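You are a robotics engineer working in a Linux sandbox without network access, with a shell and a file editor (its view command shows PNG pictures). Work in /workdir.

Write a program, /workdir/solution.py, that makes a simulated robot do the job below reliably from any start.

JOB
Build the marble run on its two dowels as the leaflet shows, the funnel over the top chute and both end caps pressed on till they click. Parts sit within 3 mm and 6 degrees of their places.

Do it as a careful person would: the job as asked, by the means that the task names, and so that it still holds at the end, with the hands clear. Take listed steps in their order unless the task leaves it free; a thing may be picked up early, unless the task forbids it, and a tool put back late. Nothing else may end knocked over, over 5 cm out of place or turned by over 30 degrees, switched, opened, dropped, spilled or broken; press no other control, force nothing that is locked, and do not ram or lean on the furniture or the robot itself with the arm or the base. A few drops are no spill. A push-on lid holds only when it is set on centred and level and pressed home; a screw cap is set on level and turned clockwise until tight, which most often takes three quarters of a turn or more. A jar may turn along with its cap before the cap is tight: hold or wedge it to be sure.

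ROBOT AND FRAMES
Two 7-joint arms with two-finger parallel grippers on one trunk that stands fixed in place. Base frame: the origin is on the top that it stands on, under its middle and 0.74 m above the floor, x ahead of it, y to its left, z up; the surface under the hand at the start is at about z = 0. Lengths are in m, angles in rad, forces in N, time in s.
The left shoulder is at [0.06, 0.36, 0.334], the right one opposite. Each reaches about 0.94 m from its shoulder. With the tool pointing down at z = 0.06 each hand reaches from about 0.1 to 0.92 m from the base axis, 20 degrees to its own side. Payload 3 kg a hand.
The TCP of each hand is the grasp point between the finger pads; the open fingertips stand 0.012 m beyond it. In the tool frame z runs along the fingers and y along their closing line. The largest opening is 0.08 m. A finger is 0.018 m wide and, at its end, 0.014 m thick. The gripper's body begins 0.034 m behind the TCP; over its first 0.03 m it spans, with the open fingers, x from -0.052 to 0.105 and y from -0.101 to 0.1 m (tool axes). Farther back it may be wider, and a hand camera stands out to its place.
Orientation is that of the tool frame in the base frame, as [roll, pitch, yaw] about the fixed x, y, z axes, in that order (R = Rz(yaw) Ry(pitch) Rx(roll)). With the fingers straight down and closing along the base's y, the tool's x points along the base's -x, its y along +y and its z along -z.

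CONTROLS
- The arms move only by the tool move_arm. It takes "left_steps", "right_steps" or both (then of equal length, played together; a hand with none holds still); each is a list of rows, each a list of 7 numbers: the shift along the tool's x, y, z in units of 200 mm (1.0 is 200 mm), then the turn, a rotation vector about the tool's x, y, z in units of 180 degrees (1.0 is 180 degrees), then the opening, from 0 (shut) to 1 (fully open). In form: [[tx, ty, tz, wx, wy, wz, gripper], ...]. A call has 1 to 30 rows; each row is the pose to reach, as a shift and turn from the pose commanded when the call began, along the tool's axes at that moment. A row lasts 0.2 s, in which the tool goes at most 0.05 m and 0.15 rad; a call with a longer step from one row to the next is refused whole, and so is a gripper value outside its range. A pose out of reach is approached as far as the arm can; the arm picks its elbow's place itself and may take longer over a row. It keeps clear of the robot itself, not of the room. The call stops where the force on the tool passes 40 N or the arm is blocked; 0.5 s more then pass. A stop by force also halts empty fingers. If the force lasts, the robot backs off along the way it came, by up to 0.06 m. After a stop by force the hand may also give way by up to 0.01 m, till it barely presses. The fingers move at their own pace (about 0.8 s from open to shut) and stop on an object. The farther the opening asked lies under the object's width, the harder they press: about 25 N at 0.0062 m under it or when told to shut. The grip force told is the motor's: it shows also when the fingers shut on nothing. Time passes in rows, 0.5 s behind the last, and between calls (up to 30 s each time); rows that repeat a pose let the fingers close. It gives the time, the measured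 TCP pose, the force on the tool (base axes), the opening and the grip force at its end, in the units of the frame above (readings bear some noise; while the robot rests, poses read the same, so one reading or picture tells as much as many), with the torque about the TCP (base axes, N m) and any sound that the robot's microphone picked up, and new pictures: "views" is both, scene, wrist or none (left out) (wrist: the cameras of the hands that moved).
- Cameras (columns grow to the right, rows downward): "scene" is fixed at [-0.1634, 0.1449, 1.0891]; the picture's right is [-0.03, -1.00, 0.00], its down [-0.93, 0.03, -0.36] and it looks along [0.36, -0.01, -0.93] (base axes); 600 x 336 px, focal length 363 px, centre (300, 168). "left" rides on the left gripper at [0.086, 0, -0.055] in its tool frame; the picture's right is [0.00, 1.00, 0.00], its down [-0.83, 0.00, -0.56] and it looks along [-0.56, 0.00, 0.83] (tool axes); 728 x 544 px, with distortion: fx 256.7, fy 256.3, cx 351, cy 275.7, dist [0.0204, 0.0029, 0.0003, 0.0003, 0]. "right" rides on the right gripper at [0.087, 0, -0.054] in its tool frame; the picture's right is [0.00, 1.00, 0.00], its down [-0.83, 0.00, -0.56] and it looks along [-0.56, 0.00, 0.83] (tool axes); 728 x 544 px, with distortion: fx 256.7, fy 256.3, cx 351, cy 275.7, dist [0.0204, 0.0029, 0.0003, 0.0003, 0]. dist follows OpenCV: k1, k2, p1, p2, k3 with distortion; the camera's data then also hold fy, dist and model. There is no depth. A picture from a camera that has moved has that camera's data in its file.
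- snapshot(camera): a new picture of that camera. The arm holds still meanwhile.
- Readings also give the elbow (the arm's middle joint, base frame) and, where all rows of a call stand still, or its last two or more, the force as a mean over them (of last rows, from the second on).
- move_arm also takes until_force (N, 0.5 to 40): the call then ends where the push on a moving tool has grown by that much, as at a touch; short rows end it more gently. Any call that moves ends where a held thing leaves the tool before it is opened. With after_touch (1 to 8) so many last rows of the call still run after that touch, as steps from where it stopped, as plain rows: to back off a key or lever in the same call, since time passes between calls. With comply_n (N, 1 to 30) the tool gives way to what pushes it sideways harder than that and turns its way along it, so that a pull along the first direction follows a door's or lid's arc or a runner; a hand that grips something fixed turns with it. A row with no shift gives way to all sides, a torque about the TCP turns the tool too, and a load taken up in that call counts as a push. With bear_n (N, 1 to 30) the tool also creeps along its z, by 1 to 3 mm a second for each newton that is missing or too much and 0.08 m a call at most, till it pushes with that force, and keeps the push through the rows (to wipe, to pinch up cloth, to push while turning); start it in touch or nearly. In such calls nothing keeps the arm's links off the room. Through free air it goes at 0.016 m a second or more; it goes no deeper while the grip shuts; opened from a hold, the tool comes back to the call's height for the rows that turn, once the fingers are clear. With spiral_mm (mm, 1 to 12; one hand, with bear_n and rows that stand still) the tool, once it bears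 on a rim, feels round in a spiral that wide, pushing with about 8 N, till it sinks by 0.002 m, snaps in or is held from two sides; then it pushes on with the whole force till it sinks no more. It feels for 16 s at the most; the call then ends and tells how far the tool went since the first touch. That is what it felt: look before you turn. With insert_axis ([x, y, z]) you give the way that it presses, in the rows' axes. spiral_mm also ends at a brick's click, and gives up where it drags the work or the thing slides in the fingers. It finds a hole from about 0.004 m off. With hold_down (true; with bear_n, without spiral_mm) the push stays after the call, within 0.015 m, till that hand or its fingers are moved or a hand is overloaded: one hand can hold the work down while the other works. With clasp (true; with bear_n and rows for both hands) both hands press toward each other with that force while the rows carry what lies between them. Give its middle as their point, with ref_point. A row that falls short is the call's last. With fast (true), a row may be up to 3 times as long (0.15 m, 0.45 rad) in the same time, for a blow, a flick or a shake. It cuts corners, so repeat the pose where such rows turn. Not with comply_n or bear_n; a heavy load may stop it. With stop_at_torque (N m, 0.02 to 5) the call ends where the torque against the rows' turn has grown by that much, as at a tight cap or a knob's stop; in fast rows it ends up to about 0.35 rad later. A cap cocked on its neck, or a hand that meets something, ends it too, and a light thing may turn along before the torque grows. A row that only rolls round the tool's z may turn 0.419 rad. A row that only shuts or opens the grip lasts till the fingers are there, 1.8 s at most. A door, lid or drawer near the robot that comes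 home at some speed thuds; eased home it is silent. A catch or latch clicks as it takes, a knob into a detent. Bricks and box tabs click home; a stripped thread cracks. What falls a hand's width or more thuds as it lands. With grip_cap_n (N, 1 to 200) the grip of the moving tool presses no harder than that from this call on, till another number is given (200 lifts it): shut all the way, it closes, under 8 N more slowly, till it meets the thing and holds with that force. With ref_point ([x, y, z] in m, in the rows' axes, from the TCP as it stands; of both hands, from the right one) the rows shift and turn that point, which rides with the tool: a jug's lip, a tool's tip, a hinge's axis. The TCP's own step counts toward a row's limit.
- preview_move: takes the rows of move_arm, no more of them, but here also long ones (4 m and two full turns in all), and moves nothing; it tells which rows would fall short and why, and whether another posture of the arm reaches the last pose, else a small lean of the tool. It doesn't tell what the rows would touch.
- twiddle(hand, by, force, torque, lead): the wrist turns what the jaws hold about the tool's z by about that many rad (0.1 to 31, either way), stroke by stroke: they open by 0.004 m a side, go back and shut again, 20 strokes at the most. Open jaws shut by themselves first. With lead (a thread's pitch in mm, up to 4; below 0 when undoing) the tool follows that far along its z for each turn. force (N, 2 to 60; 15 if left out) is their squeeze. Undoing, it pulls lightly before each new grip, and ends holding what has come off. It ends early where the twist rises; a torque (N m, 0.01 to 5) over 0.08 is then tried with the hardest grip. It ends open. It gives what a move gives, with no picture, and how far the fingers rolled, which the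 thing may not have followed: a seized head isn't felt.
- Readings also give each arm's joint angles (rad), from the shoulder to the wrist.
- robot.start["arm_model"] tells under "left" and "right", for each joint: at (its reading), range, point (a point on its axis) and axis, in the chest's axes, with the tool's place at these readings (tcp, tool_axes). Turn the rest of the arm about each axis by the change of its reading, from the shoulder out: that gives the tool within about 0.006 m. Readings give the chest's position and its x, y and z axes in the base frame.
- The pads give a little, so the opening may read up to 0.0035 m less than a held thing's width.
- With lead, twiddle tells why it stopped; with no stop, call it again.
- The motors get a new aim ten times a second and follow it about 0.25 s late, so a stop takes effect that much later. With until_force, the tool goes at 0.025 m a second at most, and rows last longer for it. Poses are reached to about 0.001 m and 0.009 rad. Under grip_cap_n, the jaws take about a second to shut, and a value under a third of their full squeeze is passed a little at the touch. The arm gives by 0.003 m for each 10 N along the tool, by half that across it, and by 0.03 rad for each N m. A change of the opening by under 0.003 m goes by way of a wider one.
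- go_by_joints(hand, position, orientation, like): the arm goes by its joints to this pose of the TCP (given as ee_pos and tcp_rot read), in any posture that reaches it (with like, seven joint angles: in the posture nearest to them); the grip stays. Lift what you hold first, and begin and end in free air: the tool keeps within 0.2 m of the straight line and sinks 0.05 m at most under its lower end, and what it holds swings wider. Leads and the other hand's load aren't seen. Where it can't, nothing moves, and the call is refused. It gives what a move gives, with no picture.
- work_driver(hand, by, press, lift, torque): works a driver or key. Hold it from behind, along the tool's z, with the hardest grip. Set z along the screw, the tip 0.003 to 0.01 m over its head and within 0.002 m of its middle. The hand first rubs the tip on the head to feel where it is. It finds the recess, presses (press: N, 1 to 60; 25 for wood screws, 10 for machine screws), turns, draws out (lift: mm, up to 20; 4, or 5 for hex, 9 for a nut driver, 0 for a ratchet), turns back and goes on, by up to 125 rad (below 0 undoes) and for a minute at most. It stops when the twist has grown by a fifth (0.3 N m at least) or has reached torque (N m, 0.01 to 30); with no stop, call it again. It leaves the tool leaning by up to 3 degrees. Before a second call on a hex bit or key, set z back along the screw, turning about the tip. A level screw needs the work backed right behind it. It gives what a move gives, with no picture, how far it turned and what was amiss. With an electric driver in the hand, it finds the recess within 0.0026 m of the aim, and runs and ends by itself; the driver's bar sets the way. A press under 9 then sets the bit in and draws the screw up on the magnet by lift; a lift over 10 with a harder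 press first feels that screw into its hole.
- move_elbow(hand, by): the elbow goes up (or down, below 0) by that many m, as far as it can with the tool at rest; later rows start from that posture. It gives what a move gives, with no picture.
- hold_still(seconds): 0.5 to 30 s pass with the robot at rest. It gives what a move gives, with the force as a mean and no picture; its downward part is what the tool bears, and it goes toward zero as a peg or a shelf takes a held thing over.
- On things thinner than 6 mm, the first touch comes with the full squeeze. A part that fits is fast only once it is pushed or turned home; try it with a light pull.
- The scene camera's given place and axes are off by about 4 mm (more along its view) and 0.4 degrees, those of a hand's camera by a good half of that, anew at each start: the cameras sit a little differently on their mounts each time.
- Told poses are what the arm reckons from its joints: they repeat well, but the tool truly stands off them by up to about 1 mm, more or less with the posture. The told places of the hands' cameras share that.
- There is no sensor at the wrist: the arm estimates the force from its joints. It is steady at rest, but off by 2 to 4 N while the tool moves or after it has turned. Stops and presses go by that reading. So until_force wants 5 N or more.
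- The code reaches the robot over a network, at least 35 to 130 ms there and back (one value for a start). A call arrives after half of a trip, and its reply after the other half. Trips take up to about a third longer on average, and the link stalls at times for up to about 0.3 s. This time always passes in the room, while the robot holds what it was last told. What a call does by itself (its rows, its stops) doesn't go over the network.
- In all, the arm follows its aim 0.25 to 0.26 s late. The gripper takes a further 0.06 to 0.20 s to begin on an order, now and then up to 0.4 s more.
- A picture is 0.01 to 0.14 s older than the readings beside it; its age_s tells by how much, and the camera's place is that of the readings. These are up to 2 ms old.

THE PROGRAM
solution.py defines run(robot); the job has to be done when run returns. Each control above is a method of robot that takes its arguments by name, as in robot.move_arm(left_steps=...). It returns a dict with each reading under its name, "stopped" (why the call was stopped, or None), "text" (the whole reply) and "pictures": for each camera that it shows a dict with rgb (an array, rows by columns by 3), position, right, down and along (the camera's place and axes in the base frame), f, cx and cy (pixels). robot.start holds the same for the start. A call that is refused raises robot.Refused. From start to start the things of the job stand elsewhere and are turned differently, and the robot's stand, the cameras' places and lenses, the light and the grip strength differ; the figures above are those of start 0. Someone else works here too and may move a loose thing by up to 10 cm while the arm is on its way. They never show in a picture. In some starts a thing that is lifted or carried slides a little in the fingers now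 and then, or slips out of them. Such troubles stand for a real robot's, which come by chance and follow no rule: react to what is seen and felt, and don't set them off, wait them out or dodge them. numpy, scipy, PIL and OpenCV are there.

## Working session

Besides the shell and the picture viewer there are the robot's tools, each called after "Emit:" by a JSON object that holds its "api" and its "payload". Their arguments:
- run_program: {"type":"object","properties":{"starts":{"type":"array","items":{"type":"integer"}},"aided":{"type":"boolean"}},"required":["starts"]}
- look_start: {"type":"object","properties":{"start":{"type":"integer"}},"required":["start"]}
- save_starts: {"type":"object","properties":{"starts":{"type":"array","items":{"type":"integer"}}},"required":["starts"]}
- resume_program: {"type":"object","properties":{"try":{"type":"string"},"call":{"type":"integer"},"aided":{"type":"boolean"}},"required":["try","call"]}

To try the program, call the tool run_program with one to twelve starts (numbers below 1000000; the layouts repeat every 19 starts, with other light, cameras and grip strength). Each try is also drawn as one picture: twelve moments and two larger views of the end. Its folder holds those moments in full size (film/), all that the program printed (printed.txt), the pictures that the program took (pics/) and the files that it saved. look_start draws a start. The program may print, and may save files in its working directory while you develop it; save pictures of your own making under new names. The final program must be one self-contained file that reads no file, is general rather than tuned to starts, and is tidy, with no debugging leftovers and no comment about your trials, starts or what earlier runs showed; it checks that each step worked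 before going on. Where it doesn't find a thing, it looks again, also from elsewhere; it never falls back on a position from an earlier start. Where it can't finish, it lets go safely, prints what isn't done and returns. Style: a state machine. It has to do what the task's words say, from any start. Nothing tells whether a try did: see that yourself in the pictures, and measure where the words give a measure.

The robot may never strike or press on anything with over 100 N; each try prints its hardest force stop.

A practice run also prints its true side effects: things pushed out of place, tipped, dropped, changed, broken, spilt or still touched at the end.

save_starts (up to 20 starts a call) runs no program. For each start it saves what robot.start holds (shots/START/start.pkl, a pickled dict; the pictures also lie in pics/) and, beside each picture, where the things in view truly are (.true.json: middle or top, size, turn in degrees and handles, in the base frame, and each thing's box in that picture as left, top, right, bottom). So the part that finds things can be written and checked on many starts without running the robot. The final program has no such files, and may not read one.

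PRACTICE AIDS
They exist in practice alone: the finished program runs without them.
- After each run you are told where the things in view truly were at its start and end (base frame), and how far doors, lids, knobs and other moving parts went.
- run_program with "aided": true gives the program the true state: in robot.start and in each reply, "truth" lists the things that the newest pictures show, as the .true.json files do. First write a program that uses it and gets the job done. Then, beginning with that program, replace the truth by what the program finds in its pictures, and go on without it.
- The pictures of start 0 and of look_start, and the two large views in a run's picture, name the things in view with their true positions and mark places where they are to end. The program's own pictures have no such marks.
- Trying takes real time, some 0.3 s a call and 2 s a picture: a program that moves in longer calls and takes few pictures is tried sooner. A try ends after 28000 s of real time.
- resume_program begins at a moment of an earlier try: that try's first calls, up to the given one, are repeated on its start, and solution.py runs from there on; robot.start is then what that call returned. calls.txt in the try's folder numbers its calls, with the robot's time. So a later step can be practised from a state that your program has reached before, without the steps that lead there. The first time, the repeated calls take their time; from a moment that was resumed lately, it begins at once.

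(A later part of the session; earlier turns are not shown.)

```bash
cd /workdir/dev; ls; wc -l src/*.py; cat build.sh; cat exp.sh
```

```text
all_layouts.txt
ba.py
build.sh
cache
dv.py
errs.py
exp.sh
exp_cap.py
exp_drop.py
exp_room.py
exp_survey.py
fix005.npy
g0.py
g1.py
g2.py
g3.py
g4.py
g5.py
layouts.pkl
lg.py
mini.py
mk_cal.py
mk_inhand.py
mounts.pkl
notes.py
pr.sh
rec.py
replay.py
seg.sh
src
src_v1
src_v2
src_v3
src_v4
st.py
t1.py
t10.py
t11.py
t12.py
t13.py
t14.py
t15.py
t16.py
t17.py
t18.py
t19.py
t2.py
t20.py
t21.py
t22.py
t23.py
t24.py
t25.py
t26.py
t27.py
t28.py
t29.py
t3.py
t30.py
t4.py
t5.py
t6.py
t7.py
t8.py
t9.py
tr.sh
two.sh
vw.py
x.py
   87 src/10_base.py
  280 src/20_arm.py
  169 src/30_shapes.py
  208 src/40_views.py
   71 src/50_calibrate.py
  296 src/60_find.py
  126 src/70_room.py
  236 src/80_plan.py
  432 src/90_machine.py
 1905 total
#!/bin/sh
cd /workdir/dev; cat src/*.py notes.py rec.py > ../solution.py; python -m py_compile ../solution.py && echo built
#!/bin/sh
cd /workdir/dev; cat src/*.py $1 notes.py rec.py > ../solution.py; python -m py_compile ../solution.py && echo built
```

```bash
cd /workdir/dev; cat src/90_machine.py
```

```text
# ------------------------------------------------------------------ the state machine

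# From where each hand looks over the table: x, y (m), yaw and pitch (degrees).
LOOKOUTS = {"right": [(0.48, 0.06, 190, -15), (0.29, 0.10, 200, -25), (0.22, -0.05, 180, -20), (0.44, -0.06, 290, -10),
                      (0.31, -0.18, 250, -25), (0.44, -0.18, 170, -25), (0.50, -0.38, 180, -12), (0.37, -0.38, 150, -25)],
            "left": [(0.30, 0.66, 200, -25), (0.46, 0.63, 180, -20), (0.36, 0.50, 180, -28), (0.49, 0.40, 170, -15),
                     (0.47, 0.20, 120, -10), (0.37, 0.28, 70, -5), (0.29, 0.16, 180, -25)]}
HOVER = 22              # mm over its entry at which a part is sized up
LOW = 13 * MM
TIP_ZONE = box_skin((-7, -7, -20), (7, 7, 4), 14)
RETRY_SHIFTS = np.array([0 * X, 0 * X, X, -X, 0 * X, Y, -Y, 0 * X]) * 1.5 * MM
DETOUR, AWKWARD, HOPELESS = 4, 12, 40       # costs of plans
PATIENCE = 9            # troubles borne in one step


class Builder:
    """Each state is a method that returns the next state."""

    def __init__(self, robot):
        self.robot = robot
        self.arms = [Arm(robot, "left"), Arm(robot, "right")]
        self.arm = self.base = self.clutter = self.plan = self.hold = self.first_sight = None
        self.loose, self.doubted, self.first_views, self.first_stock = [], [], [], []
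        self.final = self.offered = False
        self.done = self.surveys = self.setbacks = self.misses = 0

    @property
    def step(self):
        return LEAFLET[self.done]

    @property
    def stack(self):
        return built(self.base, self.done)

    def other(self, arm):
        return self.arms[arm is self.arms[0]]

    def relief(self, arm, without, done, loose):
        parts = [self.base, *built(self.base, done), *loose]
        return Relief(np.vstack([self.clutter, robot_points(tuple(self.arms), arm and self.other(arm)),
                                 *(part.skin for part in parts if part is not without)]), self.base)

    def begin(self):
        for self.arm in self.arms:       # back from under the window sill
            self.arm.move(shifted(self.arm.aim, min(SILL_ZONE - self.arm.aim[0, 3], 0) * X))
        return self.survey

    def engage(self, arm):
        """Make one arm the working one and get the other out of its way."""
        self.arm = self.other(arm)
        self.arm.park()
        self.arm = arm

    def survey(self):
        views, shift = [], turn(2.4 * self.surveys * Z) @ X * [0.015, 0.04, 0] * (self.surveys > 0)
        self.surveys += 1
        for arm in sorted(self.arms, key=lambda arm: arm.parked):
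            self.engage(arm)
            arm.opening = FULL_OPENING
            spots = [pose(shift + [x, y, TRAVEL_Z], tool_down(yaw * DEG, pitch * DEG))
                     for x, y, yaw, pitch in LOOKOUTS[arm.side]]
            own = []
            for spot in spots:
                with suppress(Trouble):     # the other pictures will do
                    own.append(arm.look(arm.sweep([spot]) if own else arm.way_to(spot)))
                arm.straighten()
            if self.base is None:
                calibrate(arm, own)
            views += own
        return self.take_stock(views)

    def find_base(self, views):
        bases = [fit(guess, best_views(guess, views, 8), loose_leeway(guess), riders=built(guess, self.done))
                 for guess in guess_base(views) + [self.base] * bool(self.base)]
        for part in bases: note("found", part)  # dev
        base = max(bases, key=lambda base: base.score, default=Part(BASE, None))
        if base.score < FAIR:
            raise Trouble("the base is not to be seen")
        self.base = base

    def take_stock(self, views):
        self.find_base(views)
        if self.surveys == 1: self.done = max([0] + [n + 1 for n in range(11) if self.seated(n, views).score > 0.42])  # dev
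        placed = self.offered and self.seated(self.done, views).score > FAIR
        note("seated", self.seated(self.done, views))  # dev
        stack, self.loose = built(self.base, self.done + placed), []
        for shape, count in Counter(step.shape for step in LEAFLET[len(stack):]).items():
            self.loose += find(shape, count, views, stack, self.trust)
        kit = [self.base, *stack, *self.loose]
        rest = [view.without(kit) for view in views]
        props = [end - 6 * MM * Z for part in self.loose if part.shape is CHUTE for end in part.hulls[:2]]
        self.clutter = np.vstack([apart_from(np.vstack([map_clutter(rest), map_boards(rest)]), kit),
                                  *props, *map_leaflets(views)])
        for part in self.loose: note("found", part)  # dev
        if not self.first_views:
            self.first_views, self.first_stock = views, list(map(copy.copy, self.loose))
        return self.secure if placed else self.choose

    def trust(self, part):
        """A find counts for less if it has failed a closer look, or has shown from the first without passing for a part."""
        doubts = sum(alike(part, other) for other in self.doubted)
        if not any(overlap(part, other) for other in self.first_stock if other.shape is part.shape):
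            doubts += 2 * (rated(part, best_views(part, self.first_views, 6), loose_leeway(part)).score > 0.7 * part.score)
        return 0.7 ** doubts

    def seated(self, number, views):
        """One step's part as the views show it at its place."""
        *below, part = built(self.base, number + 1)
        spread = leeway((0.7, 0.7, 1.5), (0.3, 0.3, 4 * (part.shape is FUNNEL)))
        return rated(part, best_views(part, views, 8), spread, [self.base, *below, *self.stack[number + 1:]])

    def around(self, part):
        """What may hide a part."""
        return [other for other in [MAST_PLATE, self.base, *self.stack, *self.loose] if other is not part]

    def direct(self, part, done, loose):
        """The best plan that takes a part straight to its place at some step, among some loose parts."""
        return cheapest(best_plan(arm, part, self.relief(arm, part, done, loose), goals_on_base(self.base, LEAFLET[done]))
                        for arm in self.arms)

    def detour(self, part, loose):
        """The best plan that sets a part down in the open; its cost counts the way on from there."""
        def prospect(moved):
            more_upright = moved.pose[2, 2] > part.pose[2, 2] + 0.5
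            return min(self.direct(moved, self.turns_of(part)[0], others).cost, HOPELESS if more_upright else np.inf)

        others = [other for other in loose if other is not part]
        goals = goals_on_table(part.shape, self.relief(None, part, self.done, loose), prospect)
        return cheapest(best_plan(arm, part, self.relief(arm, part, self.done, loose), goals) for arm in self.arms)

    def turns_of(self, part):
        """The steps still to come that can use a part."""
        return [number for number, step in enumerate(LEAFLET) if number >= self.done and step.shape is part.shape]

    def outlook(self, first, wanted):
        """What it will cost to use the other parts of a kind if one of them is used now."""
        others = [part for part in self.loose if part not in wanted]
        return min(sum(min(self.direct(part, number, [*order[count:], *others]).cost, HOPELESS)
                       for count, (part, number) in enumerate(zip(order, self.turns_of(first)[1:])))
                   for order in itertools.permutations(part for part in wanted if part is not first))

    def fetch_early(self):
        """A plan that brings out a part which the growing run would shut in."""
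        for part in self.loose:
            if part.shape is not CHUTE:
                later = self.direct(part, self.turns_of(part)[0], []).cost
                plan = later > AWKWARD and self.detour(part, self.loose)
                if plan and plan.cost < later - DETOUR:
                    return plan

    def clear_way(self, wanted):
        """A plan that takes away a neighbour which is in the hand's way."""
        wish = cheapest(self.direct(part, self.done, []) or self.detour(part, []) for part in wanted)
        if wish:
            hand = apply(wish.pick, np.vstack([HAND, fingers(wish.grasp.opening)]))
            return cheapest(self.detour(part, self.loose) for part in self.loose if part is not wish.part
                            and Relief(part.skin, self.base).clearance(hand, sideways=True) < 6 * MM)

    def choose(self):
        wanted = [part for part in self.loose if part.shape is self.step.shape]
        wanted = [part for part in wanted if part.score > FAIR] or wanted[:self.setbacks > 0]
        if not wanted:
            raise Trouble(f"no {self.step.shape.name} is to be seen")
        direct = min((self.direct(part, self.done, self.loose) for part in wanted),
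                     key=lambda plan: plan.cost + (0.9 * self.outlook(plan.part, wanted) if plan else 0))
        plan = self.step.shape is CHUTE and self.fetch_early()
        if not plan and direct.cost > AWKWARD:
            plan = cheapest(self.detour(part, self.loose) for part in ([direct.part] if direct else wanted))
            plan = plan.cost < direct.cost - DETOUR and plan
        plan = plan or direct or self.clear_way(wanted)
        if not plan and np.any(self.clutter[:, 2] < LOW):     # the fingers can feel their way among low things
            self.clutter = self.clutter[self.clutter[:, 2] >= LOW]
            return self.choose
        if not plan:
            self.doubted += [part for part in wanted if part.score < SOUND]
            raise Trouble(f"no way to take the {self.step.shape.name}")
        self.plan, self.final = plan, plan is direct
        note("STEP", self.done, "" if self.final else "DETOUR", self.plan)  # dev
        return self.approach

    def approach(self):
        plan, arm, part = self.plan, self.plan.arm, self.plan.part
        self.engage(arm)
        arm.opening = max(plan.grasp.opening + 20 * MM, 48 * MM)
        arm.travel(arm.way_to_aisle(), [arm.in_aisle(plan.pick)], [at_height(plan.pick, TRAVEL_Z)])
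        if not arm.can_follow(arm.line(plan.pick, 0.025) + arm.line(arm.aim, 0.025, plan.pick)):
            arm.refused.append(plan.pick)
            raise Trouble(f"the {arm.side} arm can't get at the {part.shape.name} that way", self.choose)
        view = arm.look(arm.line(at_height(plan.pick, max(plan.pick[2, 3] + 0.05, 0.1))))
        expected = Part(part.shape, plan.source)
        seen = best_of(refound(guess, [view], loose_leeway(expected, height=0.7), self.around(part))
                       for guess in [expected] + [expected.flipped] * int(part.shape is CUP and abs(part.pose[2, 2]) > 0.8))
        note("close", seen, (seen.middle - plan.part.middle) / MM)  # dev
        if seen.score < FAIR or not alike(seen, expected):
            self.doubted.append(part)
            raise Trouble(f"the {part.shape.name} is not where it was seen")
        change = seen.pose @ inverse(plan.source)
        plan.pick = at_height(pose(apply(change, plan.pick[:3, 3]), turn(rotvec(change[:3, :3]) * Z) @ plan.pick[:3, :3]),
                              plan.pick[2, 3])
        part.pose = plan.source = seen.pose
        return self.take

    def take(self):
        plan, arm, grasp = self.plan, self.arm, self.plan.grasp
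        arm.opening = grasp.opening
        arm.move(shifted(plan.pick, 0.028 * Z), step=0.015, rest=3)
        short = arm.lower(plan.pick, 0.004)
        if short > 7 * MM:
            arm.refused.append(plan.pick)
            raise Trouble(f"the hand met something on its way to the {grasp.shape.name}")
        if short > 1.5 * MM:
            arm.move(shifted(plan.pick, (short + MM) * Z), rest=2)
        note("at pick", (arm.pose - plan.pick)[:3, 3] / MM, arm.width / MM)  # dev
        arm.opening = 0
        view = arm.look()
        note("grip", arm.width / MM, arm.force)  # dev
        if not arm.holding or abs(arm.width - grasp.width + MM) > 3.5 * MM:
            raise Trouble(f"the fingers missed the {grasp.shape.name}")
        off = inverse(plan.source @ grasp.pose) @ arm.pose      # the pads centre and square the part
        part = pinched(grasp.shape, nudged(grasp.pose, np.r_[off[:3, 3] * [1, 0, 1], rotvec(off[:3, :3]) * Y]), view)
        note("pinched", part)  # dev
        self.hold, self.first_sight = replace(grasp, pose=inverse(part.pose) @ view.tool), (part, view)
        arm.move(shifted(arm.aim, 0.03 * Z), step=0.008)
        return self.carry if self.final else self.set_down

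    def check_hold(self):
        if not self.arm.holding:
            raise Trouble(f"the {self.hold.shape.name} has slipped")

    def in_hand(self, view):
        """The held part as a picture shows it."""
        self.check_hold()
        part = followed(*self.first_sight, view)
        change = self.hold.pose @ inverse(view.tool) @ part.pose  # dev
        note("in hand", part, change[:3, 3] / MM, rotvec(change[:3, :3]) / DEG, self.arm.width / MM)  # dev
        if part.score < SEEN:
            raise Trouble(f"the {part.shape.name} sits awry in the fingers", self.put_aside)
        self.hold = replace(self.hold, pose=inverse(part.pose) @ view.tool)
        return part

    def retarget(self, goals):
        """Change the goal if another suits the part much better as it sits in the fingers. Tells whether any does."""
        plan, arm = self.plan, self.arm
        (ends, costs, twists), = rate_goals(arm, [self.hold], self.relief(arm, plan.part, self.done, self.loose), goals)
        costs += 0.3 * np.abs(twists - arm.chain.twist(arm.aim)) + DETOUR * (np.abs(ends - plan.goal).max((1, 2)) > 0.05)
        note("retarget", costs.min(initial=np.inf))  # dev
        if costs.min(initial=np.inf) == np.inf:
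            return False
        plan.goal = ends[costs.argmin()]
        return True

    def put_aside(self):
        """Free the hand at the nearest good place."""
        plan, self.final = self.plan, False
        relief = self.relief(None, plan.part, self.done, self.loose)
        plan.goals = goals_on_table(plan.part.shape, relief, lambda part: 5 * (1 - part.pose[2, 2]))
        if not self.retarget(plan.goals):
            plan.goal = plan.pick @ inverse(self.hold.pose)
        self.lay_down()
        return self.survey

    def set_down(self):
        plan, arm = self.plan, self.arm
        self.in_hand(arm.look(arm.way_to(at_height(plan.goal @ self.hold.pose, TRAVEL_Z))))
        if not self.retarget(plan.goals):
            return self.put_aside
        part = settled(Part(plan.part.shape, plan.goal))
        view = self.lay_down()
        part = refound(part, [view], loose_leeway(part, height=0.7), self.around(plan.part))
        note("set down", part)  # dev
        if part.score < SOUND:
            return self.survey
        self.loose[self.loose.index(plan.part)] = part
        return self.choose

    def lay_down(self):
        """Leave the held part at its goal on the table. Gives a picture from just above it."""
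        arm, down = self.arm, self.plan.goal @ self.hold.pose
        arm.follow(arm.way_to(shifted(down, 0.03 * Z)))
        self.check_hold()
        arm.lower(down, 0.003)
        self.let_go()
        return arm.look(arm.line(shifted(arm.aim, 0.07 * Z), 0.015))

    def let_go(self):
        grasp = self.plan.grasp
        self.arm.grip(grasp.opening + max(self.arm.width - grasp.width, 0))
        self.hold = None

    def tool_at(self, height):
        """The tool's pose that has the held part over its place at a height."""
        place = shifted(self.base.pose @ self.step.at(height), RETRY_SHIFTS[self.misses % len(RETRY_SHIFTS)])
        if self.step.shape.round:
            place = pose(place[:3, 3], self.plan.goal[:3, :3])
        return place @ self.hold.pose

    def vantages(self, over):
        """Two poses near the one over the part's place that together show best where the dowels' tips are."""
        if self.step.shape is CUP:
            return [over]
        arm, (part, view) = self.arm, self.first_sight
        poses = np.array([shifted(over, (x, y, 0.02)) for x, y in itertools.product(np.linspace(-0.12, 0.12, 5), repeat=2)])
        costs = pose_costs(arm, poses, 0, self.relief(arm, self.plan.part, self.done, self.loose), 0)
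        costs[np.abs(arm.chain.twist(poses) - arm.chain.twist(over)) > 1] = np.inf
        doubts = 0.02 * (costs + costs[:, None])
        for tip in apply(self.base.pose, self.step.tips):
            sights = apply(inverse(view.tool), view.camera[:3, 3]) @ poses[:, :3, :3].transpose(0, 2, 1) + poses[:, :3, 3] - tip
            shares = np.array([view.sees(apply(view.tool @ inverse(T), tip + TIP_ZONE), [part]).mean() for T in poses])
            known = (np.eye(3) - np.einsum("ni,nj->nij", unit(sights), unit(sights))) \
                * (shares ** 3 / (0.2 + 2 * norm(sights)) ** 2)[:, None, None]
            doubts += np.trace(inverse(known + known[:, None] + np.diag([0.1, 0.1, 1]))[..., :2, :2], axis1=2, axis2=3)
        note("vantages", doubts.min(), (poses[list(np.unravel_index(doubts.argmin(), doubts.shape))] - over)[:, :2, 3].ravel() / MM)  # dev
        return poses[list(np.unravel_index(doubts.argmin(), doubts.shape))] if costs.min() < np.inf else [over]

    def carry(self):
        arm, step = self.arm, self.step
        over, self.offered = self.tool_at(step.entries[0] + HOVER), True
        views = [arm.look(arm.line(T) if count else arm.way_to(T)) for count, T in enumerate(self.vantages(over))]
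        part = self.in_hand(views[-1])
        if not self.retarget(goals_on_base(self.base, step)):
            raise Trouble(f"the {step.shape.name} can't go to its place as it is held", self.put_aside)
        if np.abs(self.tool_at(step.entries[0] + HOVER) - over).max() > 0.2:
            raise Trouble(f"the {step.shape.name} has to come in another way", self.carry)
        tip = step.tips.mean(0)
        views = [view.without([Part(part.shape, view.tool @ inverse(self.hold.pose))]) for view in views]
        base = refound(Part(BASE, at_height(self.base.pose, 0), hinge=pose(tip)), views,
                       leeway((3, 3, 0.2), (0.15, 0.15, 1)), self.stack)
        note("base", base, (base.pose - self.base.pose)[:3, 3] / MM)  # dev
        if base.score < FAIR:
            raise Trouble("the base is not where it was", self.put_aside)
        level = turn(heading(base.pose[:3, 0]) * Z)
        self.base = Part(BASE, pose(apply(base.pose, tip) - level @ tip, level))
        note("level", self.base)  # dev
        return self.insert

    def insert(self):
        arm, step = self.arm, self.step
        arm.move(self.tool_at(step.entries[0] + HOVER), rest=1)
        arm.sounds = ""
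        for entry in step.entries:
            depth = min(7, entry - step.seat + 1)
            arm.move(self.tool_at(entry + 10), step=0.012)
            arm.move(self.tool_at(entry + 4), step=0.006, rest=3)
            short = arm.lower(self.tool_at(entry - depth), 0.0015)
            note("entry", short / MM, (arm.pose - arm.aim)[:3, 3] / MM, arm.force)  # dev
            if step.shape is CHUTE:     # it would sooner turn in the fingers than push back
                tilt = self.in_hand(arm.look()).pose[2, 0]
                short += abs(tilt) * SPAN / 2
            if short > 0.55 * depth * MM:
                raise Trouble(f"the {step.shape.name} did not go on")
        short = arm.lower(self.tool_at(step.release), 0.005)
        note("down", short / MM, (arm.pose - self.tool_at(step.release))[:3, 3] / MM, arm.force)  # dev
        if short > 4 * MM:
            raise Trouble(f"the {step.shape.name} stuck on its way down")
        self.let_go()
        return self.verify

    def verify(self):
        arm, views = self.arm, []
        for spot in (shifted(arm.aim, 0.04 * Z), arm.in_aisle(arm.aim)):
            views.append(arm.look(arm.way_to(spot) if views else arm.line(spot)))
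            note("verify", self.seated(self.done, views[-1:]))  # dev
            if self.seated(self.done, views[-1:]).score > FAIR:
                return self.secure
        raise Trouble(f"the {self.step.shape.name} is not to be seen at its place")

    def secure(self):
        return self.press if self.step.shape is CAP else self.advance

    def advance(self):
        self.loose = [part for part in self.loose if part is not self.plan.part]
        self.done += 1
        self.setbacks, self.misses, self.offered = 0, 0, False
        for arm in self.arms:
            arm.sounds, arm.refused = "", []
        return self.choose if self.done < len(LEAFLET) else self.finish

    def press(self):
        """Push the cap home with the shut fingertips, which can't pull it off again."""
        arm = self.plan.arm
        self.engage(arm)
        home = apply(self.base.pose @ self.step.at(self.step.seat), (CAP.high[2] + FINGER[:, 2].max()) * Z)
        over = arm.upright(home + 0.03 * Z, arm.chain.twist(self.plan.goal @ self.plan.grasp.pose))
        arm.opening = 0
        arm.follow(arm.way_to(over))
        for depth in range(-6, 24, 2):
            arm.move(pose(home - depth * MM * Z, over[:3, :3]), step=0.006 if depth < -4 else 0.001, rest=2)
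            note("press", depth, (arm.pose[:3, 3] - home) / MM, arm.force)  # dev
            if arm.force[2] > (14 if arm.clicked else 30):
                break
        arm.move(over, step=0.005)
        arm.grip(FULL_OPENING / 2)
        if not arm.clicked:
            raise Trouble("the end cap did not click")
        return self.advance

    def recover(self):
        """Get clear after a trouble; then try again with what is held, or look round."""
        arm = self.arm
        arm.grip(arm.opening)       # shut fingers close on nothing if the part is gone
        if arm.opening == 0 and not (arm.holding and self.hold):
            self.let_go()
        arm.move(at_height(arm.aim, TRAVEL_Z), step=0.01 if self.hold else 0.02)
        arm.travel(arm.way_to_aisle())
        if not self.hold:
            return self.survey
        self.misses += self.final
        return self.carry if self.final and self.misses % 4 else self.put_aside

    def finish(self):
        self.arm.park()
        print("The marble run is built.")

    def give_up(self):
        for act in [self.put_aside, self.let_go] * bool(self.hold) + [self.arm.park]:
            with suppress(Trouble, self.robot.Refused):
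                act()
        print("Not done:", ", ".join(step.shape.name for step in LEAFLET[self.done:]))


def run(robot):
    builder = Builder(robot)
    state = builder.begin
    while state:
        try:
            state = state()
        except (Trouble, robot.Refused) as trouble:
            print("Trouble:", trouble.args[0])
            builder.setbacks += 1
            state = builder.give_up if builder.setbacks > PATIENCE else (*trouble.args[1:], builder.recover)[0]
```

```bash
cd /workdir/dev; cat src/10_base.py src/20_arm.py src/30_shapes.py
```

```text
import copy
import itertools
from collections import Counter
from contextlib import suppress
from dataclasses import dataclass, replace
from functools import cache, cached_property

import cv2
import numpy as np
from scipy import ndimage
from scipy.optimize import least_squares
from scipy.spatial import cKDTree
from scipy.spatial.distance import cdist
from scipy.spatial.transform import Rotation

MM = 0.001
DEG = np.pi / 180
X, Y, Z = np.eye(3)


# ------------------------------------------------------------------ geometry

def turn(rotvec):
    return Rotation.from_rotvec(rotvec).as_matrix()


def rotvec(rotation):
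    return Rotation.from_matrix(rotation).as_rotvec()


def norm(v):
    return np.sqrt(np.sum(np.square(v), axis=-1))


def unit(v):
    return v / (norm(v)[..., None] + 1e-12)


def wrap(angle):
    return (angle + np.pi) % (2 * np.pi) - np.pi


def pose(position=(0, 0, 0), rotation=np.eye(3)):
    """A 4 x 4 rigid transform."""
    T = np.eye(4)
    T[:3, :3], T[:3, 3] = rotation, position
    return T


def inverse(T):
    return np.linalg.inv(T)


def apply(T, points):
    return np.asarray(points) @ T[:3, :3].T + T[:3, 3]


def shifted(T, shift):
    return pose(T[:3, 3] + shift, T[:3, :3])


def nudged(T, twist):
    """A pose shifted and turned along its own axes."""
    return T @ pose(twist[:3], turn(twist[3:]))


def at_height(T, z):
    return shifted(T, (z - T[2, 3]) * Z)


def lowest(T, points):
    """The height of the lowest of some points at a pose, or at each of a stack of poses."""
    return (T[..., 2, :3] @ points.T).min(-1) + T[..., 2, 3]


def raising(up):
    """The least turn that makes a direction point up."""
    return turn(np.arccos(unit(up)[2]) * unit(np.cross(up, Z) + 1e-6 * Y))


def tool_down(yaw, pitch=0.0):
    """Fingers down, camera on the side `yaw`; a pitch below 0 raises the camera."""
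    return turn(yaw * Z) @ turn(np.pi * X) @ turn(-pitch * Y)


def heading(v):
    return np.arctan2(v[..., 1], v[..., 0])
# ------------------------------------------------------------------ the arms

FULL_OPENING = 0.08
TRAVEL_Z = 0.34          # TCP height at which hand and load clear everything on the table
AISLE = (0.36, 0.46)     # range of x in which a hand at that height may turn freely
SILL_ZONE = 0.505        # x beyond which it may meet the window sill
LINK_RADIUS = 0.056
TOUCH = 6                # N


def box_skin(low, high, step=6):
    """Points on the faces of a box given in mm."""
    ticks = [np.linspace(a, b, int(np.ceil((b - a) / step)) + 1) for a, b in zip(low, high)]
    points = np.stack(np.meshgrid(*ticks), -1).reshape(-1, 3)
    return points[((points == low) | (points == high)).any(1)] * MM


def hand_skin():
    """Points on the palm, the wrist and the camera, in the tool frame."""
    palm = box_skin((-20, -103, -104), (20, 103, -34), 7)
    palm[:, 0] *= 1 + np.clip(-9.5 * (palm[:, 2] + 34 * MM), 0, 0.6 - 3.5 * np.abs(palm[:, 1]))
    wrist = np.array([(45 * np.cos(a), 45 * np.sin(a), z) for a in np.arange(36) * 10 * DEG
                      for z in (-104, -115, -130, -150, -175, -200, -230, -260, -290)]) * MM
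    camera = box_skin((-13, -13, -13), (13, 13, 13)) @ turn(34 * DEG * Y) + np.array([92.5, 0, -65]) * MM
    stalk = box_skin((0, -5, -5), (65, 5, 5)) @ turn(21 * DEG * Y) + np.array([25, 0, -95]) * MM
    return np.vstack([palm, wrist, camera, stalk, box_skin((-54, -16, -81), (-30, 16, -44)),
                      box_skin((-33, -89, -136), (33, 89, -102), 12)])


HAND = hand_skin()
FINGER = box_skin((-9.5, 0, -34), (9.5, 14, 12), 4)
FINGER[:, 1] *= np.interp(FINGER[:, 2] / MM, (-34, -5), (1.9, 1))


@cache
def fingers(opening):
    return np.vstack([(FINGER + opening / 2 * Y) * [1, side, 1] for side in (1, -1)])


class Trouble(Exception):
    """A step did not go as expected."""


class Chain:
    """Kinematics and shape of one arm; the methods work on stacks of postures."""

    def __init__(self, start, side):
        model = start["arm_model"][side]
        chest = pose(start["chest position"], np.transpose(start["chest axes"]))
        self.at = np.array(model["at"])
        self.low, self.high = np.transpose(model["range"])
        self.points = apply(chest, model["point"])
        self.axes = unit(np.array(model["axis"]) @ chest[:3, :3].T)
        self.tool = chest @ pose(model["tcp"], turn(rotvec(np.transpose(model["tool_axes"]))))
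        self.shoulder = self.points[0]
        self.sense = np.sign(self.axes[0, 2])       # the two arms mirror each other

    def forward(self, q):
        """Tool poses, and each joint's point and axis."""
        R, t = np.tile(np.eye(3), (len(q), 1, 1)), np.zeros((len(q), 3))
        points, axes = [], []
        for i, (point, axis) in enumerate(zip(self.points, self.axes)):
            points.append(R @ point + t)
            axes.append(R @ axis)
            R = R @ turn((q[:, i] - self.at[i])[:, None] * axis)
            t = points[-1] - R @ point
        T = np.tile(np.eye(4), (len(q), 1, 1))
        T[:, :3, :3], T[:, :3, 3] = R, t
        return T @ self.tool, np.stack(points, 1), np.stack(axes, 1)

    def twist(self, T):
        """About how far the last joint is turned at tool poses, taken within its range where that can be."""
        wrist = T[..., :3, 3] - 0.21 * T[..., :3, 2]
        to_elbow = unit((self.shoulder - wrist) * [1, 1, 0]) + 0.35 * Z
        middle = (self.low[6] + self.high[6]) / 2
        return wrap(-self.sense * heading(np.einsum("...ij,...i->...j", T[..., :3, :3], to_elbow)) - middle) + middle

    def solve(self, T, q=None):
        """Postures for tool poses with the elbow as upright as it can be, and which of the poses are in reach."""
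        rounds = 18 if q is None else 10
        if q is None:
            out = T[:, :2, 3] - self.shoulder[:2]
            q = np.tile([0, 0, 0, 2.3, 0, 1.0, 0], (len(T), 1))
            q[:, 0], q[:, 1], q[:, 6] = self.sense * heading(out), 2 * (norm(out) - 0.45), self.twist(T)
        low, high = self.low + 0.03, self.high - 0.03
        low[3] = 0.7
        q = np.clip(q, low, high)
        for left in range(rounds, 0, -1):
            now, points, axes = self.forward(q)
            error = np.hstack([T[:, :3, 3] - now[:, :3, 3],
                               0.3 * rotvec(T[:, :3, :3] @ now[:, :3, :3].transpose(0, 2, 1))])
            J = np.concatenate([np.cross(axes, now[:, None, :3, 3] - points), 0.3 * axes], 2)
            free = np.ones_like(q)
            for _ in range(2):
                wish = -0.5 * (left > 5) * q * free * [0, 0, 1, 0, 0, 0, 0]
                Jf = J * free[..., None]
                rest = error - np.einsum("nij,ni->nj", Jf, wish)
                gain = np.linalg.solve(Jf.transpose(0, 2, 1) @ Jf + 1e-4 * np.eye(6), rest[..., None])
                step = wish + (Jf @ gain)[..., 0]
                free = free * ~((q >= high) & (step > 0) | (q <= low) & (step < 0))
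            q = np.clip(q + step / np.maximum(1, np.abs(step).max(1, keepdims=True) / 0.4), low, high)
        return q, norm(error) < 0.3 * MM

    def links(self, q):
        """Middles of the balls that wrap the links, from the shoulder to the wrist."""
        T, joints, axes = self.forward(q)
        shoulder, upper, elbow, wrist = (joints[:, i] for i in (1, 2, 3, 5))
        inward, back = self.sense * axes[:, 5], -self.sense * axes[:, 4]
        return np.stack([shoulder + s * axes[:, 1] for s in (-0.075, -0.035, 0, 0.035, 0.075)]
                        + [shoulder + s * (upper - shoulder) for s in (0.25, 0.5, 0.75)]
                        + [elbow + s * axes[:, 3] for s in (-0.06, 0, 0.06)]
                        + [wrist + b * back + s * inward for b, s in
                           ((0.33, 0), (0.27, 0), (0.21, 0.01), (0.14, 0.04), (0.07, 0.06), (0, 0.075), (0, 0.04), (0, 0))]
                        + [(wrist + T[:, :3, 3] - b * T[:, :3, 2]) / 2 for b in (0.1, 0.21)], 1)


class Arm:
    """Moves one arm to poses in the base frame and takes its camera's pictures."""

    def __init__(self, robot, side):
        self.robot, self.side = robot, side
        self.chain = Chain(robot.start, side)
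        self.reply = robot.start
        self.aim = self.pose
        self.opening = FULL_OPENING
        self.mount = np.eye(4)      # the camera's true pose in its told frame
        self.grey = None            # the colour in which the camera shows a neutral grey
        self.refused = []           # tool poses that it has failed to reach
        self.sounds = ""            # what has been heard while it moved

    @property
    def pose(self):
        rotation = Rotation.from_euler("xyz", self.reply[self.side + "_tcp_rot"])
        return pose(self.reply[self.side + "_ee_pos"], rotation.as_matrix())

    @property
    def joints(self):
        return np.array(self.reply[self.side + "_joint angles"])

    @property
    def width(self):
        return self.reply[self.side + "_gripper_width"]

    @property
    def force(self):
        return np.array(self.reply[self.side + "_force"])

    @property
    def holding(self):
        return self.opening == 0 and self.width > 0.6 * MM and self.reply[self.side + "_gripper_force"] > 5

    @property
    def clicked(self):
        return self.sounds.rfind("snap") > self.sounds.rfind("pop")

    @property
    def parked(self):
        return self.bearing(self.aim) > 130 * DEG

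    def bearing(self, T):
        """How far a pose lies round the outer side of the shoulder."""
        return -self.chain.sense * heading(T[:3, 3] - self.chain.shoulder)

    def rows(self, path):
        return {self.side + "_steps": [np.r_[T[:3, 3] / 0.2, rotvec(T[:3, :3]) / np.pi, self.opening / FULL_OPENING].tolist()
                                       for T in inverse(self.aim) @ np.array(path)]}

    def can_follow(self, path):
        return "every row is in reach" in self.robot.preview_move(**self.rows(path))["text"]

    def follow(self, path, views="none", **options):
        """Play poses as rows. Tells whether a touch that was asked for ended them early."""
        for first in range(0, len(path), 30):
            batch, more = path[first:first + 30], first + 30 < len(path)
            self.reply = self.robot.move_arm(**self.rows(batch), views="none" if more else views, **options)
            self.sounds += self.reply.get("heard") or ""
            stopped, short = self.reply["stopped"], "out of reach" in self.reply["text"]
            if stopped and "as much as was asked" in stopped:
                line = unit(batch[-1][:3, 3] - self.aim[:3, 3])
                self.aim = shifted(self.aim, line * (line @ (self.pose - self.aim)[:3, 3]))
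                return True
            self.aim = self.pose if stopped or short or "bear_n" in options else batch[-1]
            if stopped or short:
                if short or "left the tool" not in stopped:
                    self.refused.append(path[-1])
                raise Trouble(stopped or f"the {self.side} hand fell short of its pose")
        return False

    def line(self, goal, step=0.04, start=None):
        """Poses along the straight way to a goal."""
        start = self.aim if start is None else start
        shift, swing = goal[:3, 3] - start[:3, 3], rotvec(goal[:3, :3] @ start[:3, :3].T)
        count = int(max(norm(shift) / step, norm(swing) / 0.13)) + 1
        return [pose(start[:3, 3] + s * shift, turn(s * swing) @ start[:3, :3])
                for s in np.arange(1, count + 1) / count]

    def sweep(self, stops):
        """Poses along straight legs on which the wrist stays within its range."""
        states = []
        for T in [self.aim, *stops]:
            place, twist = T[:3, 3], self.chain.twist(T)
            states.append(np.r_[place, twist, rotvec(self.upright(place, twist)[:3, :3].T @ T[:3, :3])])
        path = [self.aim]
        for a, b in zip(states, states[1:]):
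            for *place, twist, x, y, z in np.linspace(a, b, int(max(norm((b - a)[:3]) / 0.04,
                                                                    norm((b - a)[3:]) / 0.13)) + 2)[1:]:
                step = self.upright(place, twist) @ pose(rotation=turn([x, y, z]))
                path += self.line(step, 0.045, path[-1]) if np.abs(step - path[-1]).max() > 1e-6 else []
        return path[1:]

    def upright(self, place, twist):
        twist = np.clip(twist, self.chain.low[6] + 0.1, self.chain.high[6] - 0.1)
        return pose(place, tool_down(heading(place - self.chain.shoulder) - self.chain.sense * twist + np.pi))

    def in_aisle(self, T):
        y = np.clip(T[1, 3], self.chain.shoulder[1] - 0.62, self.chain.shoulder[1] + 0.62)
        return self.upright(np.array([np.clip(T[0, 3], *AISLE), y, TRAVEL_Z]), self.chain.twist(T))

    def way_to_park(self):
        """Stops that lead from in front of the shoulder round its outer side."""
        return [at_height(self.upright(self.chain.shoulder + turn(-self.chain.sense * bearing * DEG * Z) @ X * out, 0),
                          TRAVEL_Z) for bearing, out in ((0, 0.37), (35, 0.37), (70, 0.37), (105, 0.38), (140, 0.47))]

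    def way_to_aisle(self):
        bearing = self.bearing(self.aim)
        return [at_height(self.aim, TRAVEL_Z)] + ([self.in_aisle(self.aim)] if bearing < 65 * DEG else
                                                  [T for T in self.way_to_park()[::-1] if self.bearing(T) < bearing])

    def way_to(self, goal):
        """Poses that lead up, along the aisle and down to a goal."""
        over = at_height(goal, max(TRAVEL_Z, goal[2, 3]))
        return self.sweep([*self.way_to_aisle(), self.in_aisle(goal), over]) + [over] + self.line(goal, 0.025, over)

    def move(self, goal, step=0.04, rest=0, **options):
        return self.follow(self.line(goal, step) + [goal] * rest, **options)

    def lower(self, goal, step):
        """Go gently down to a goal. Tells how far above it the tool has come to rest."""
        for _ in range(2):      # a first touch may be the force reading's noise
            if not self.move(goal, step, rest=2, until_force=TOUCH):
                break
        return (self.pose - goal)[2, 3]

    def grip(self, opening):
        self.opening = min(opening, FULL_OPENING)
        self.follow([self.aim] * 3)

    def look(self, path=()):
        """Follow a path, let the arm settle and take a picture."""
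        path = list(path) or [self.aim]
        self.follow(path + path[-1:] * 4, views="wrist")
        picture = self.reply["pictures"].get(self.side) \
            or self.robot.snapshot(camera=self.side)["pictures"][self.side]
        return View(picture, self)

    def straighten(self):
        """With the tool in free air, swing the elbow back upright if it has strayed."""
        joints = self.chain.solve(self.aim[None])[0][0]
        if np.abs(self.joints - joints).max() < 0.25 or self.aim[0, 3] > SILL_ZONE:
            return
        angles = Rotation.from_matrix(self.aim[:3, :3]).as_euler("xyz")
        try:
            self.reply = self.robot.go_by_joints(hand=self.side, position=self.aim[:3, 3].tolist(),
                                                 orientation=angles.tolist(), like=joints.tolist())
        except self.robot.Refused:
            return
        if self.reply["stopped"]:
            self.aim = self.pose
            raise Trouble(self.reply["stopped"])

    def travel(self, *legs):
        """Sweep along legs of stops, keeping the elbow upright."""
        for stops in legs:
            self.follow(self.sweep(stops))
            self.straighten()

    def park(self):
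        """Swing out behind the shoulder, clear of the other arm's work."""
        if not self.parked:
            self.travel(self.way_to_aisle() + self.way_to_park())


# ------------------------------------------------------------------ the kit's shapes

def segment(a, b, step):
    """Points along a straight edge, each followed by its direction."""
    a, b = np.asarray(a, float), np.asarray(b, float)
    count = int(norm(b - a) / step) + 1
    return np.hstack([a + (np.arange(count)[:, None] + 0.5) / count * (b - a), np.tile(unit(b - a), (count, 1))])


def circle(x, z, radius, step):
    angle = np.linspace(0, 2 * np.pi, max(12, int(2 * np.pi * radius / step)), endpoint=False)
    out = np.c_[np.cos(angle), np.sin(angle), 0 * angle]
    return np.hstack([[x, 0, z] + radius * out, np.cross(Z, out)])


class Solid:
    """An outline in the xz plane (mm), drawn out over a span of y or else spun round the upright at x."""
    CELL = 0.15 * MM

    def __init__(self, outline, span=None, x=0):
        self.corners, self.x = np.array(outline) * MM, x * MM
        self.span = span and np.array(span) * MM
        self.origin = self.corners.min(0) - 3 * self.CELL
        cells = np.round((self.corners - self.origin) / self.CELL).astype(np.int32)
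        filled = cv2.fillPoly(np.zeros(cells.max(0)[::-1] + 3, np.uint8), [cells], 1)
        self.mask = cv2.erode(filled, None).T > 0

    def contains(self, points):
        x, y, z = np.moveaxis(points, -1, 0)
        flat = (np.hypot(x - self.x, y) if self.span is None else x, z)
        inside = self.mask[tuple(np.clip((f - o) / self.CELL + 0.5, 0, n - 1).astype(int)
                                 for f, o, n in zip(flat, self.origin, self.mask.shape))]
        return inside if self.span is None else inside & (y > self.span[0] + 1e-4) & (y < self.span[1] - 1e-4)

    def sides(self):
        return zip(self.corners, np.roll(self.corners, -1, 0))

    def creases(self, step):
        if self.span is None:
            return [circle(self.x, z, r, step) for r, z in self.corners if r > 0]
        near, far = self.span
        return [segment(*ends, step) for (u, v), (s, t) in self.sides()
                for ends in (([u, near, v], [s, near, t]), ([u, far, v], [s, far, t]), ([u, near, v], [u, far, v]))]

    def hatching(self, step):
        """Lines that cover the faces swept by the outline."""
        outline = np.vstack([segment([u, 0, v], [s, 0, t], step) for (u, v), (s, t) in self.sides()])[:, [0, 2]]
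        return [circle(self.x, z, u, step) if self.span is None else segment(*([u, y, z] for y in self.span), step)
                for u, z in outline]

    def silhouette(self, eye, step):
        """Where the round faces turn away from an eye."""
        lines, out = [], eye - self.x * X
        for (r, z), (s, t) in self.sides() if self.span is None else ():
            cosine = (r + (s - r) / (t - z) * (eye[2] - z)) / norm(out[:2]) if t > z else 1
            if abs(cosine) < 0.95:
                for angle in heading(out) + np.arccos(cosine) * np.array([1, -1]):
                    side = np.array([np.cos(angle), np.sin(angle), 0])
                    lines.append(segment([self.x, 0, z] + r * side, [self.x, 0, t] + s * side, step))
        return lines


class Shape:
    """A rigid part of the kit, made of solids and of marks: the rims of its holes.

    Its rests tell which of its directions can point up on the table, and from how many degrees off it tips there."""

    def __init__(self, name, colour, solids, marks=(), step=2 * MM, rests=((Z, 2), (X, 30))):
        self.name, self.colour, self.solids, self.rests = name, colour, solids, rests
        self.frames = [np.vstack(solid.creases(step)) for solid in solids]
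        self.creases = np.vstack([*self.frames, *marks])
        self.low, self.high = self.creases[:, :3].min(0), self.creases[:, :3].max(0)
        self.middle = (self.low + self.high) / 2
        self.round = len(solids) == 1
        self.skin = np.vstack([line[:, :3] for solid in solids for line in solid.creases(MM) + solid.hatching(2 * MM)])
        self.tree = cKDTree(self.skin)
        spray = np.random.default_rng(0).uniform(self.low, self.high, (6000, 3))
        self.body = spray[self.contains(spray)][:300]

    def contains(self, points):
        return np.any([solid.contains(points) for solid in self.solids], 0)

    def hides(self, points, eye):
        """Which points the shape hides from an eye, both given in its own frame."""
        way = unit(eye - points)
        near, far = np.sort([(corner - points) / (way + 1e-9) for corner in (self.low, self.high)], 0)
        near = np.maximum(near.max(1), 0)
        hidden = near < far.min(1)
        rays = points[hidden, None] + (near[hidden, None] + np.arange(1, 60) * MM)[..., None] * way[hidden, None]
        hidden[hidden] = self.contains(rays.astype(np.float32)).any(1)
        return hidden

    def edges(self, eye):
        edges = np.vstack([self.creases] + [line for s in self.solids for line in s.silhouette(eye, 2 * MM)])
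        broadside = norm(np.cross(edges[:, 3:], unit(eye - edges[:, :3])))
        edges = edges[1.4 * broadside > np.arange(len(edges)) * 0.618 % 1]      # fewer where they are foreshortened
        return edges[~self.hides(edges[:, :3], eye)]


def rectangle(u0, u1, z0, z1):
    return [(u0, z0), (u1, z0), (u1, z1), (u0, z1)]


def tube(length):
    return Solid(rectangle(4.3, 10, 0, length))


def dowel(x, tip):
    return Solid([(0, 18), (4, 18), (4, tip - 3), (2, tip), (0, tip)], x=x)


def slot_rim(z):
    corners = np.array([(214.5, -4.5, z), (225.5, -4.5, z), (225.5, 4.5, z), (214.5, 4.5, z)]) * MM
    return [segment(a, b, MM) for a, b in zip(corners, np.roll(corners, 1, 0))]


# Each part's origin lies at the foot of the hole that goes over a dowel; x points to its other end.
SPAN = 220 * MM
BASE = Shape("base", "wood", [Solid(rectangle(-30, 250, 0, 18), (-55, 55)), dowel(0, 246), dowel(220, 192)],
             [circle(192 * MM, 18 * MM, 15.75 * MM, 2 * MM)], 5 * MM)
WALL = [(13, 0), (180, -23.6), (207, -23.6), (207, -3.6), (180, -3.6), (13, 20)]
CHUTE = Shape("chute", "wood", [Solid(rectangle(-13, 13, 0, 14), (-14, 14)),
                                Solid(rectangle(207, 233, -24, -10), (-14, 14)),
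                                Solid(WALL, (-14, -10.4)), Solid(WALL, (10.4, 14)),
                                Solid([(13, 0), (180, -23.6), (180, -20.2), (13, 3.5)], (-10.4, 10.4))],
              [circle(0, 14 * MM, 4.5 * MM, MM), *slot_rim(-10)], 4 * MM,
              rests=((Z + 0.116 * X, 44), (Y, 27), (-Y, 27), (-Z - 0.116 * X, 0)))
FUNNEL = Shape("funnel", "teal", [tube(30), Solid(rectangle(9, 34, 13, 19), (-2, 2)),
                                  Solid([(10.5, 11), (12, 11), (12, 18), (26, 38), (24.5, 38), (10.5, 18)], x=46)],
               rests=((Z - 0.25 * X, 26), (0.37 * X + Y, 24), (0.37 * X - Y, 24), (0.27 * X - Z, 0)))
CUP = Shape("cup", "blue", [Solid([(0, 0), (14.6, 0), (15, 18), (13.3, 18), (13.3, 1.6), (0, 1.6)])],
            rests=((Z, 40), (X, 15), (-Z, 0)))
CAP = Shape("end cap", "red", [Solid([(0, 0), (13.9, 0), (13.7, 12.8), (0, 12.8)])], [circle(0, 0, 4 * MM, MM)], rests=CUP.rests)
SHORT = Shape("short spacer", "yellow", [tube(24)])
MEDIUM = Shape("medium spacer", "white", [tube(48)])
LONG = Shape("long spacer", "green", [tube(72)])
SPACERS = (SHORT, MEDIUM, LONG)


@dataclass(eq=False)
class Part:
    shape: Shape
    pose: np.ndarray
    score: float = 0.0          # how well the pictures bear it out, 0 to 1
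    hinge: np.ndarray = None    # the frame, within its own, in which it is nudged

    def __post_init__(self):
        self.hinge = pose(self.shape.middle) if self.hinge is None else self.hinge

    @property
    def middle(self):
        return apply(self.pose, self.shape.middle)

    @property
    def skin(self):
        return apply(self.pose, self.shape.skin)

    @property
    def hulls(self):
        return [apply(self.pose, frame[:, :3]) for frame in self.shape.frames]

    @property
    def flipped(self):
        return self.nudged(np.r_[0, 0, 0, np.pi * Y])

    def nudged(self, twist, score=0.0):
        return Part(self.shape, nudged(self.pose @ self.hinge, twist) @ inverse(self.hinge), score, self.hinge)
```

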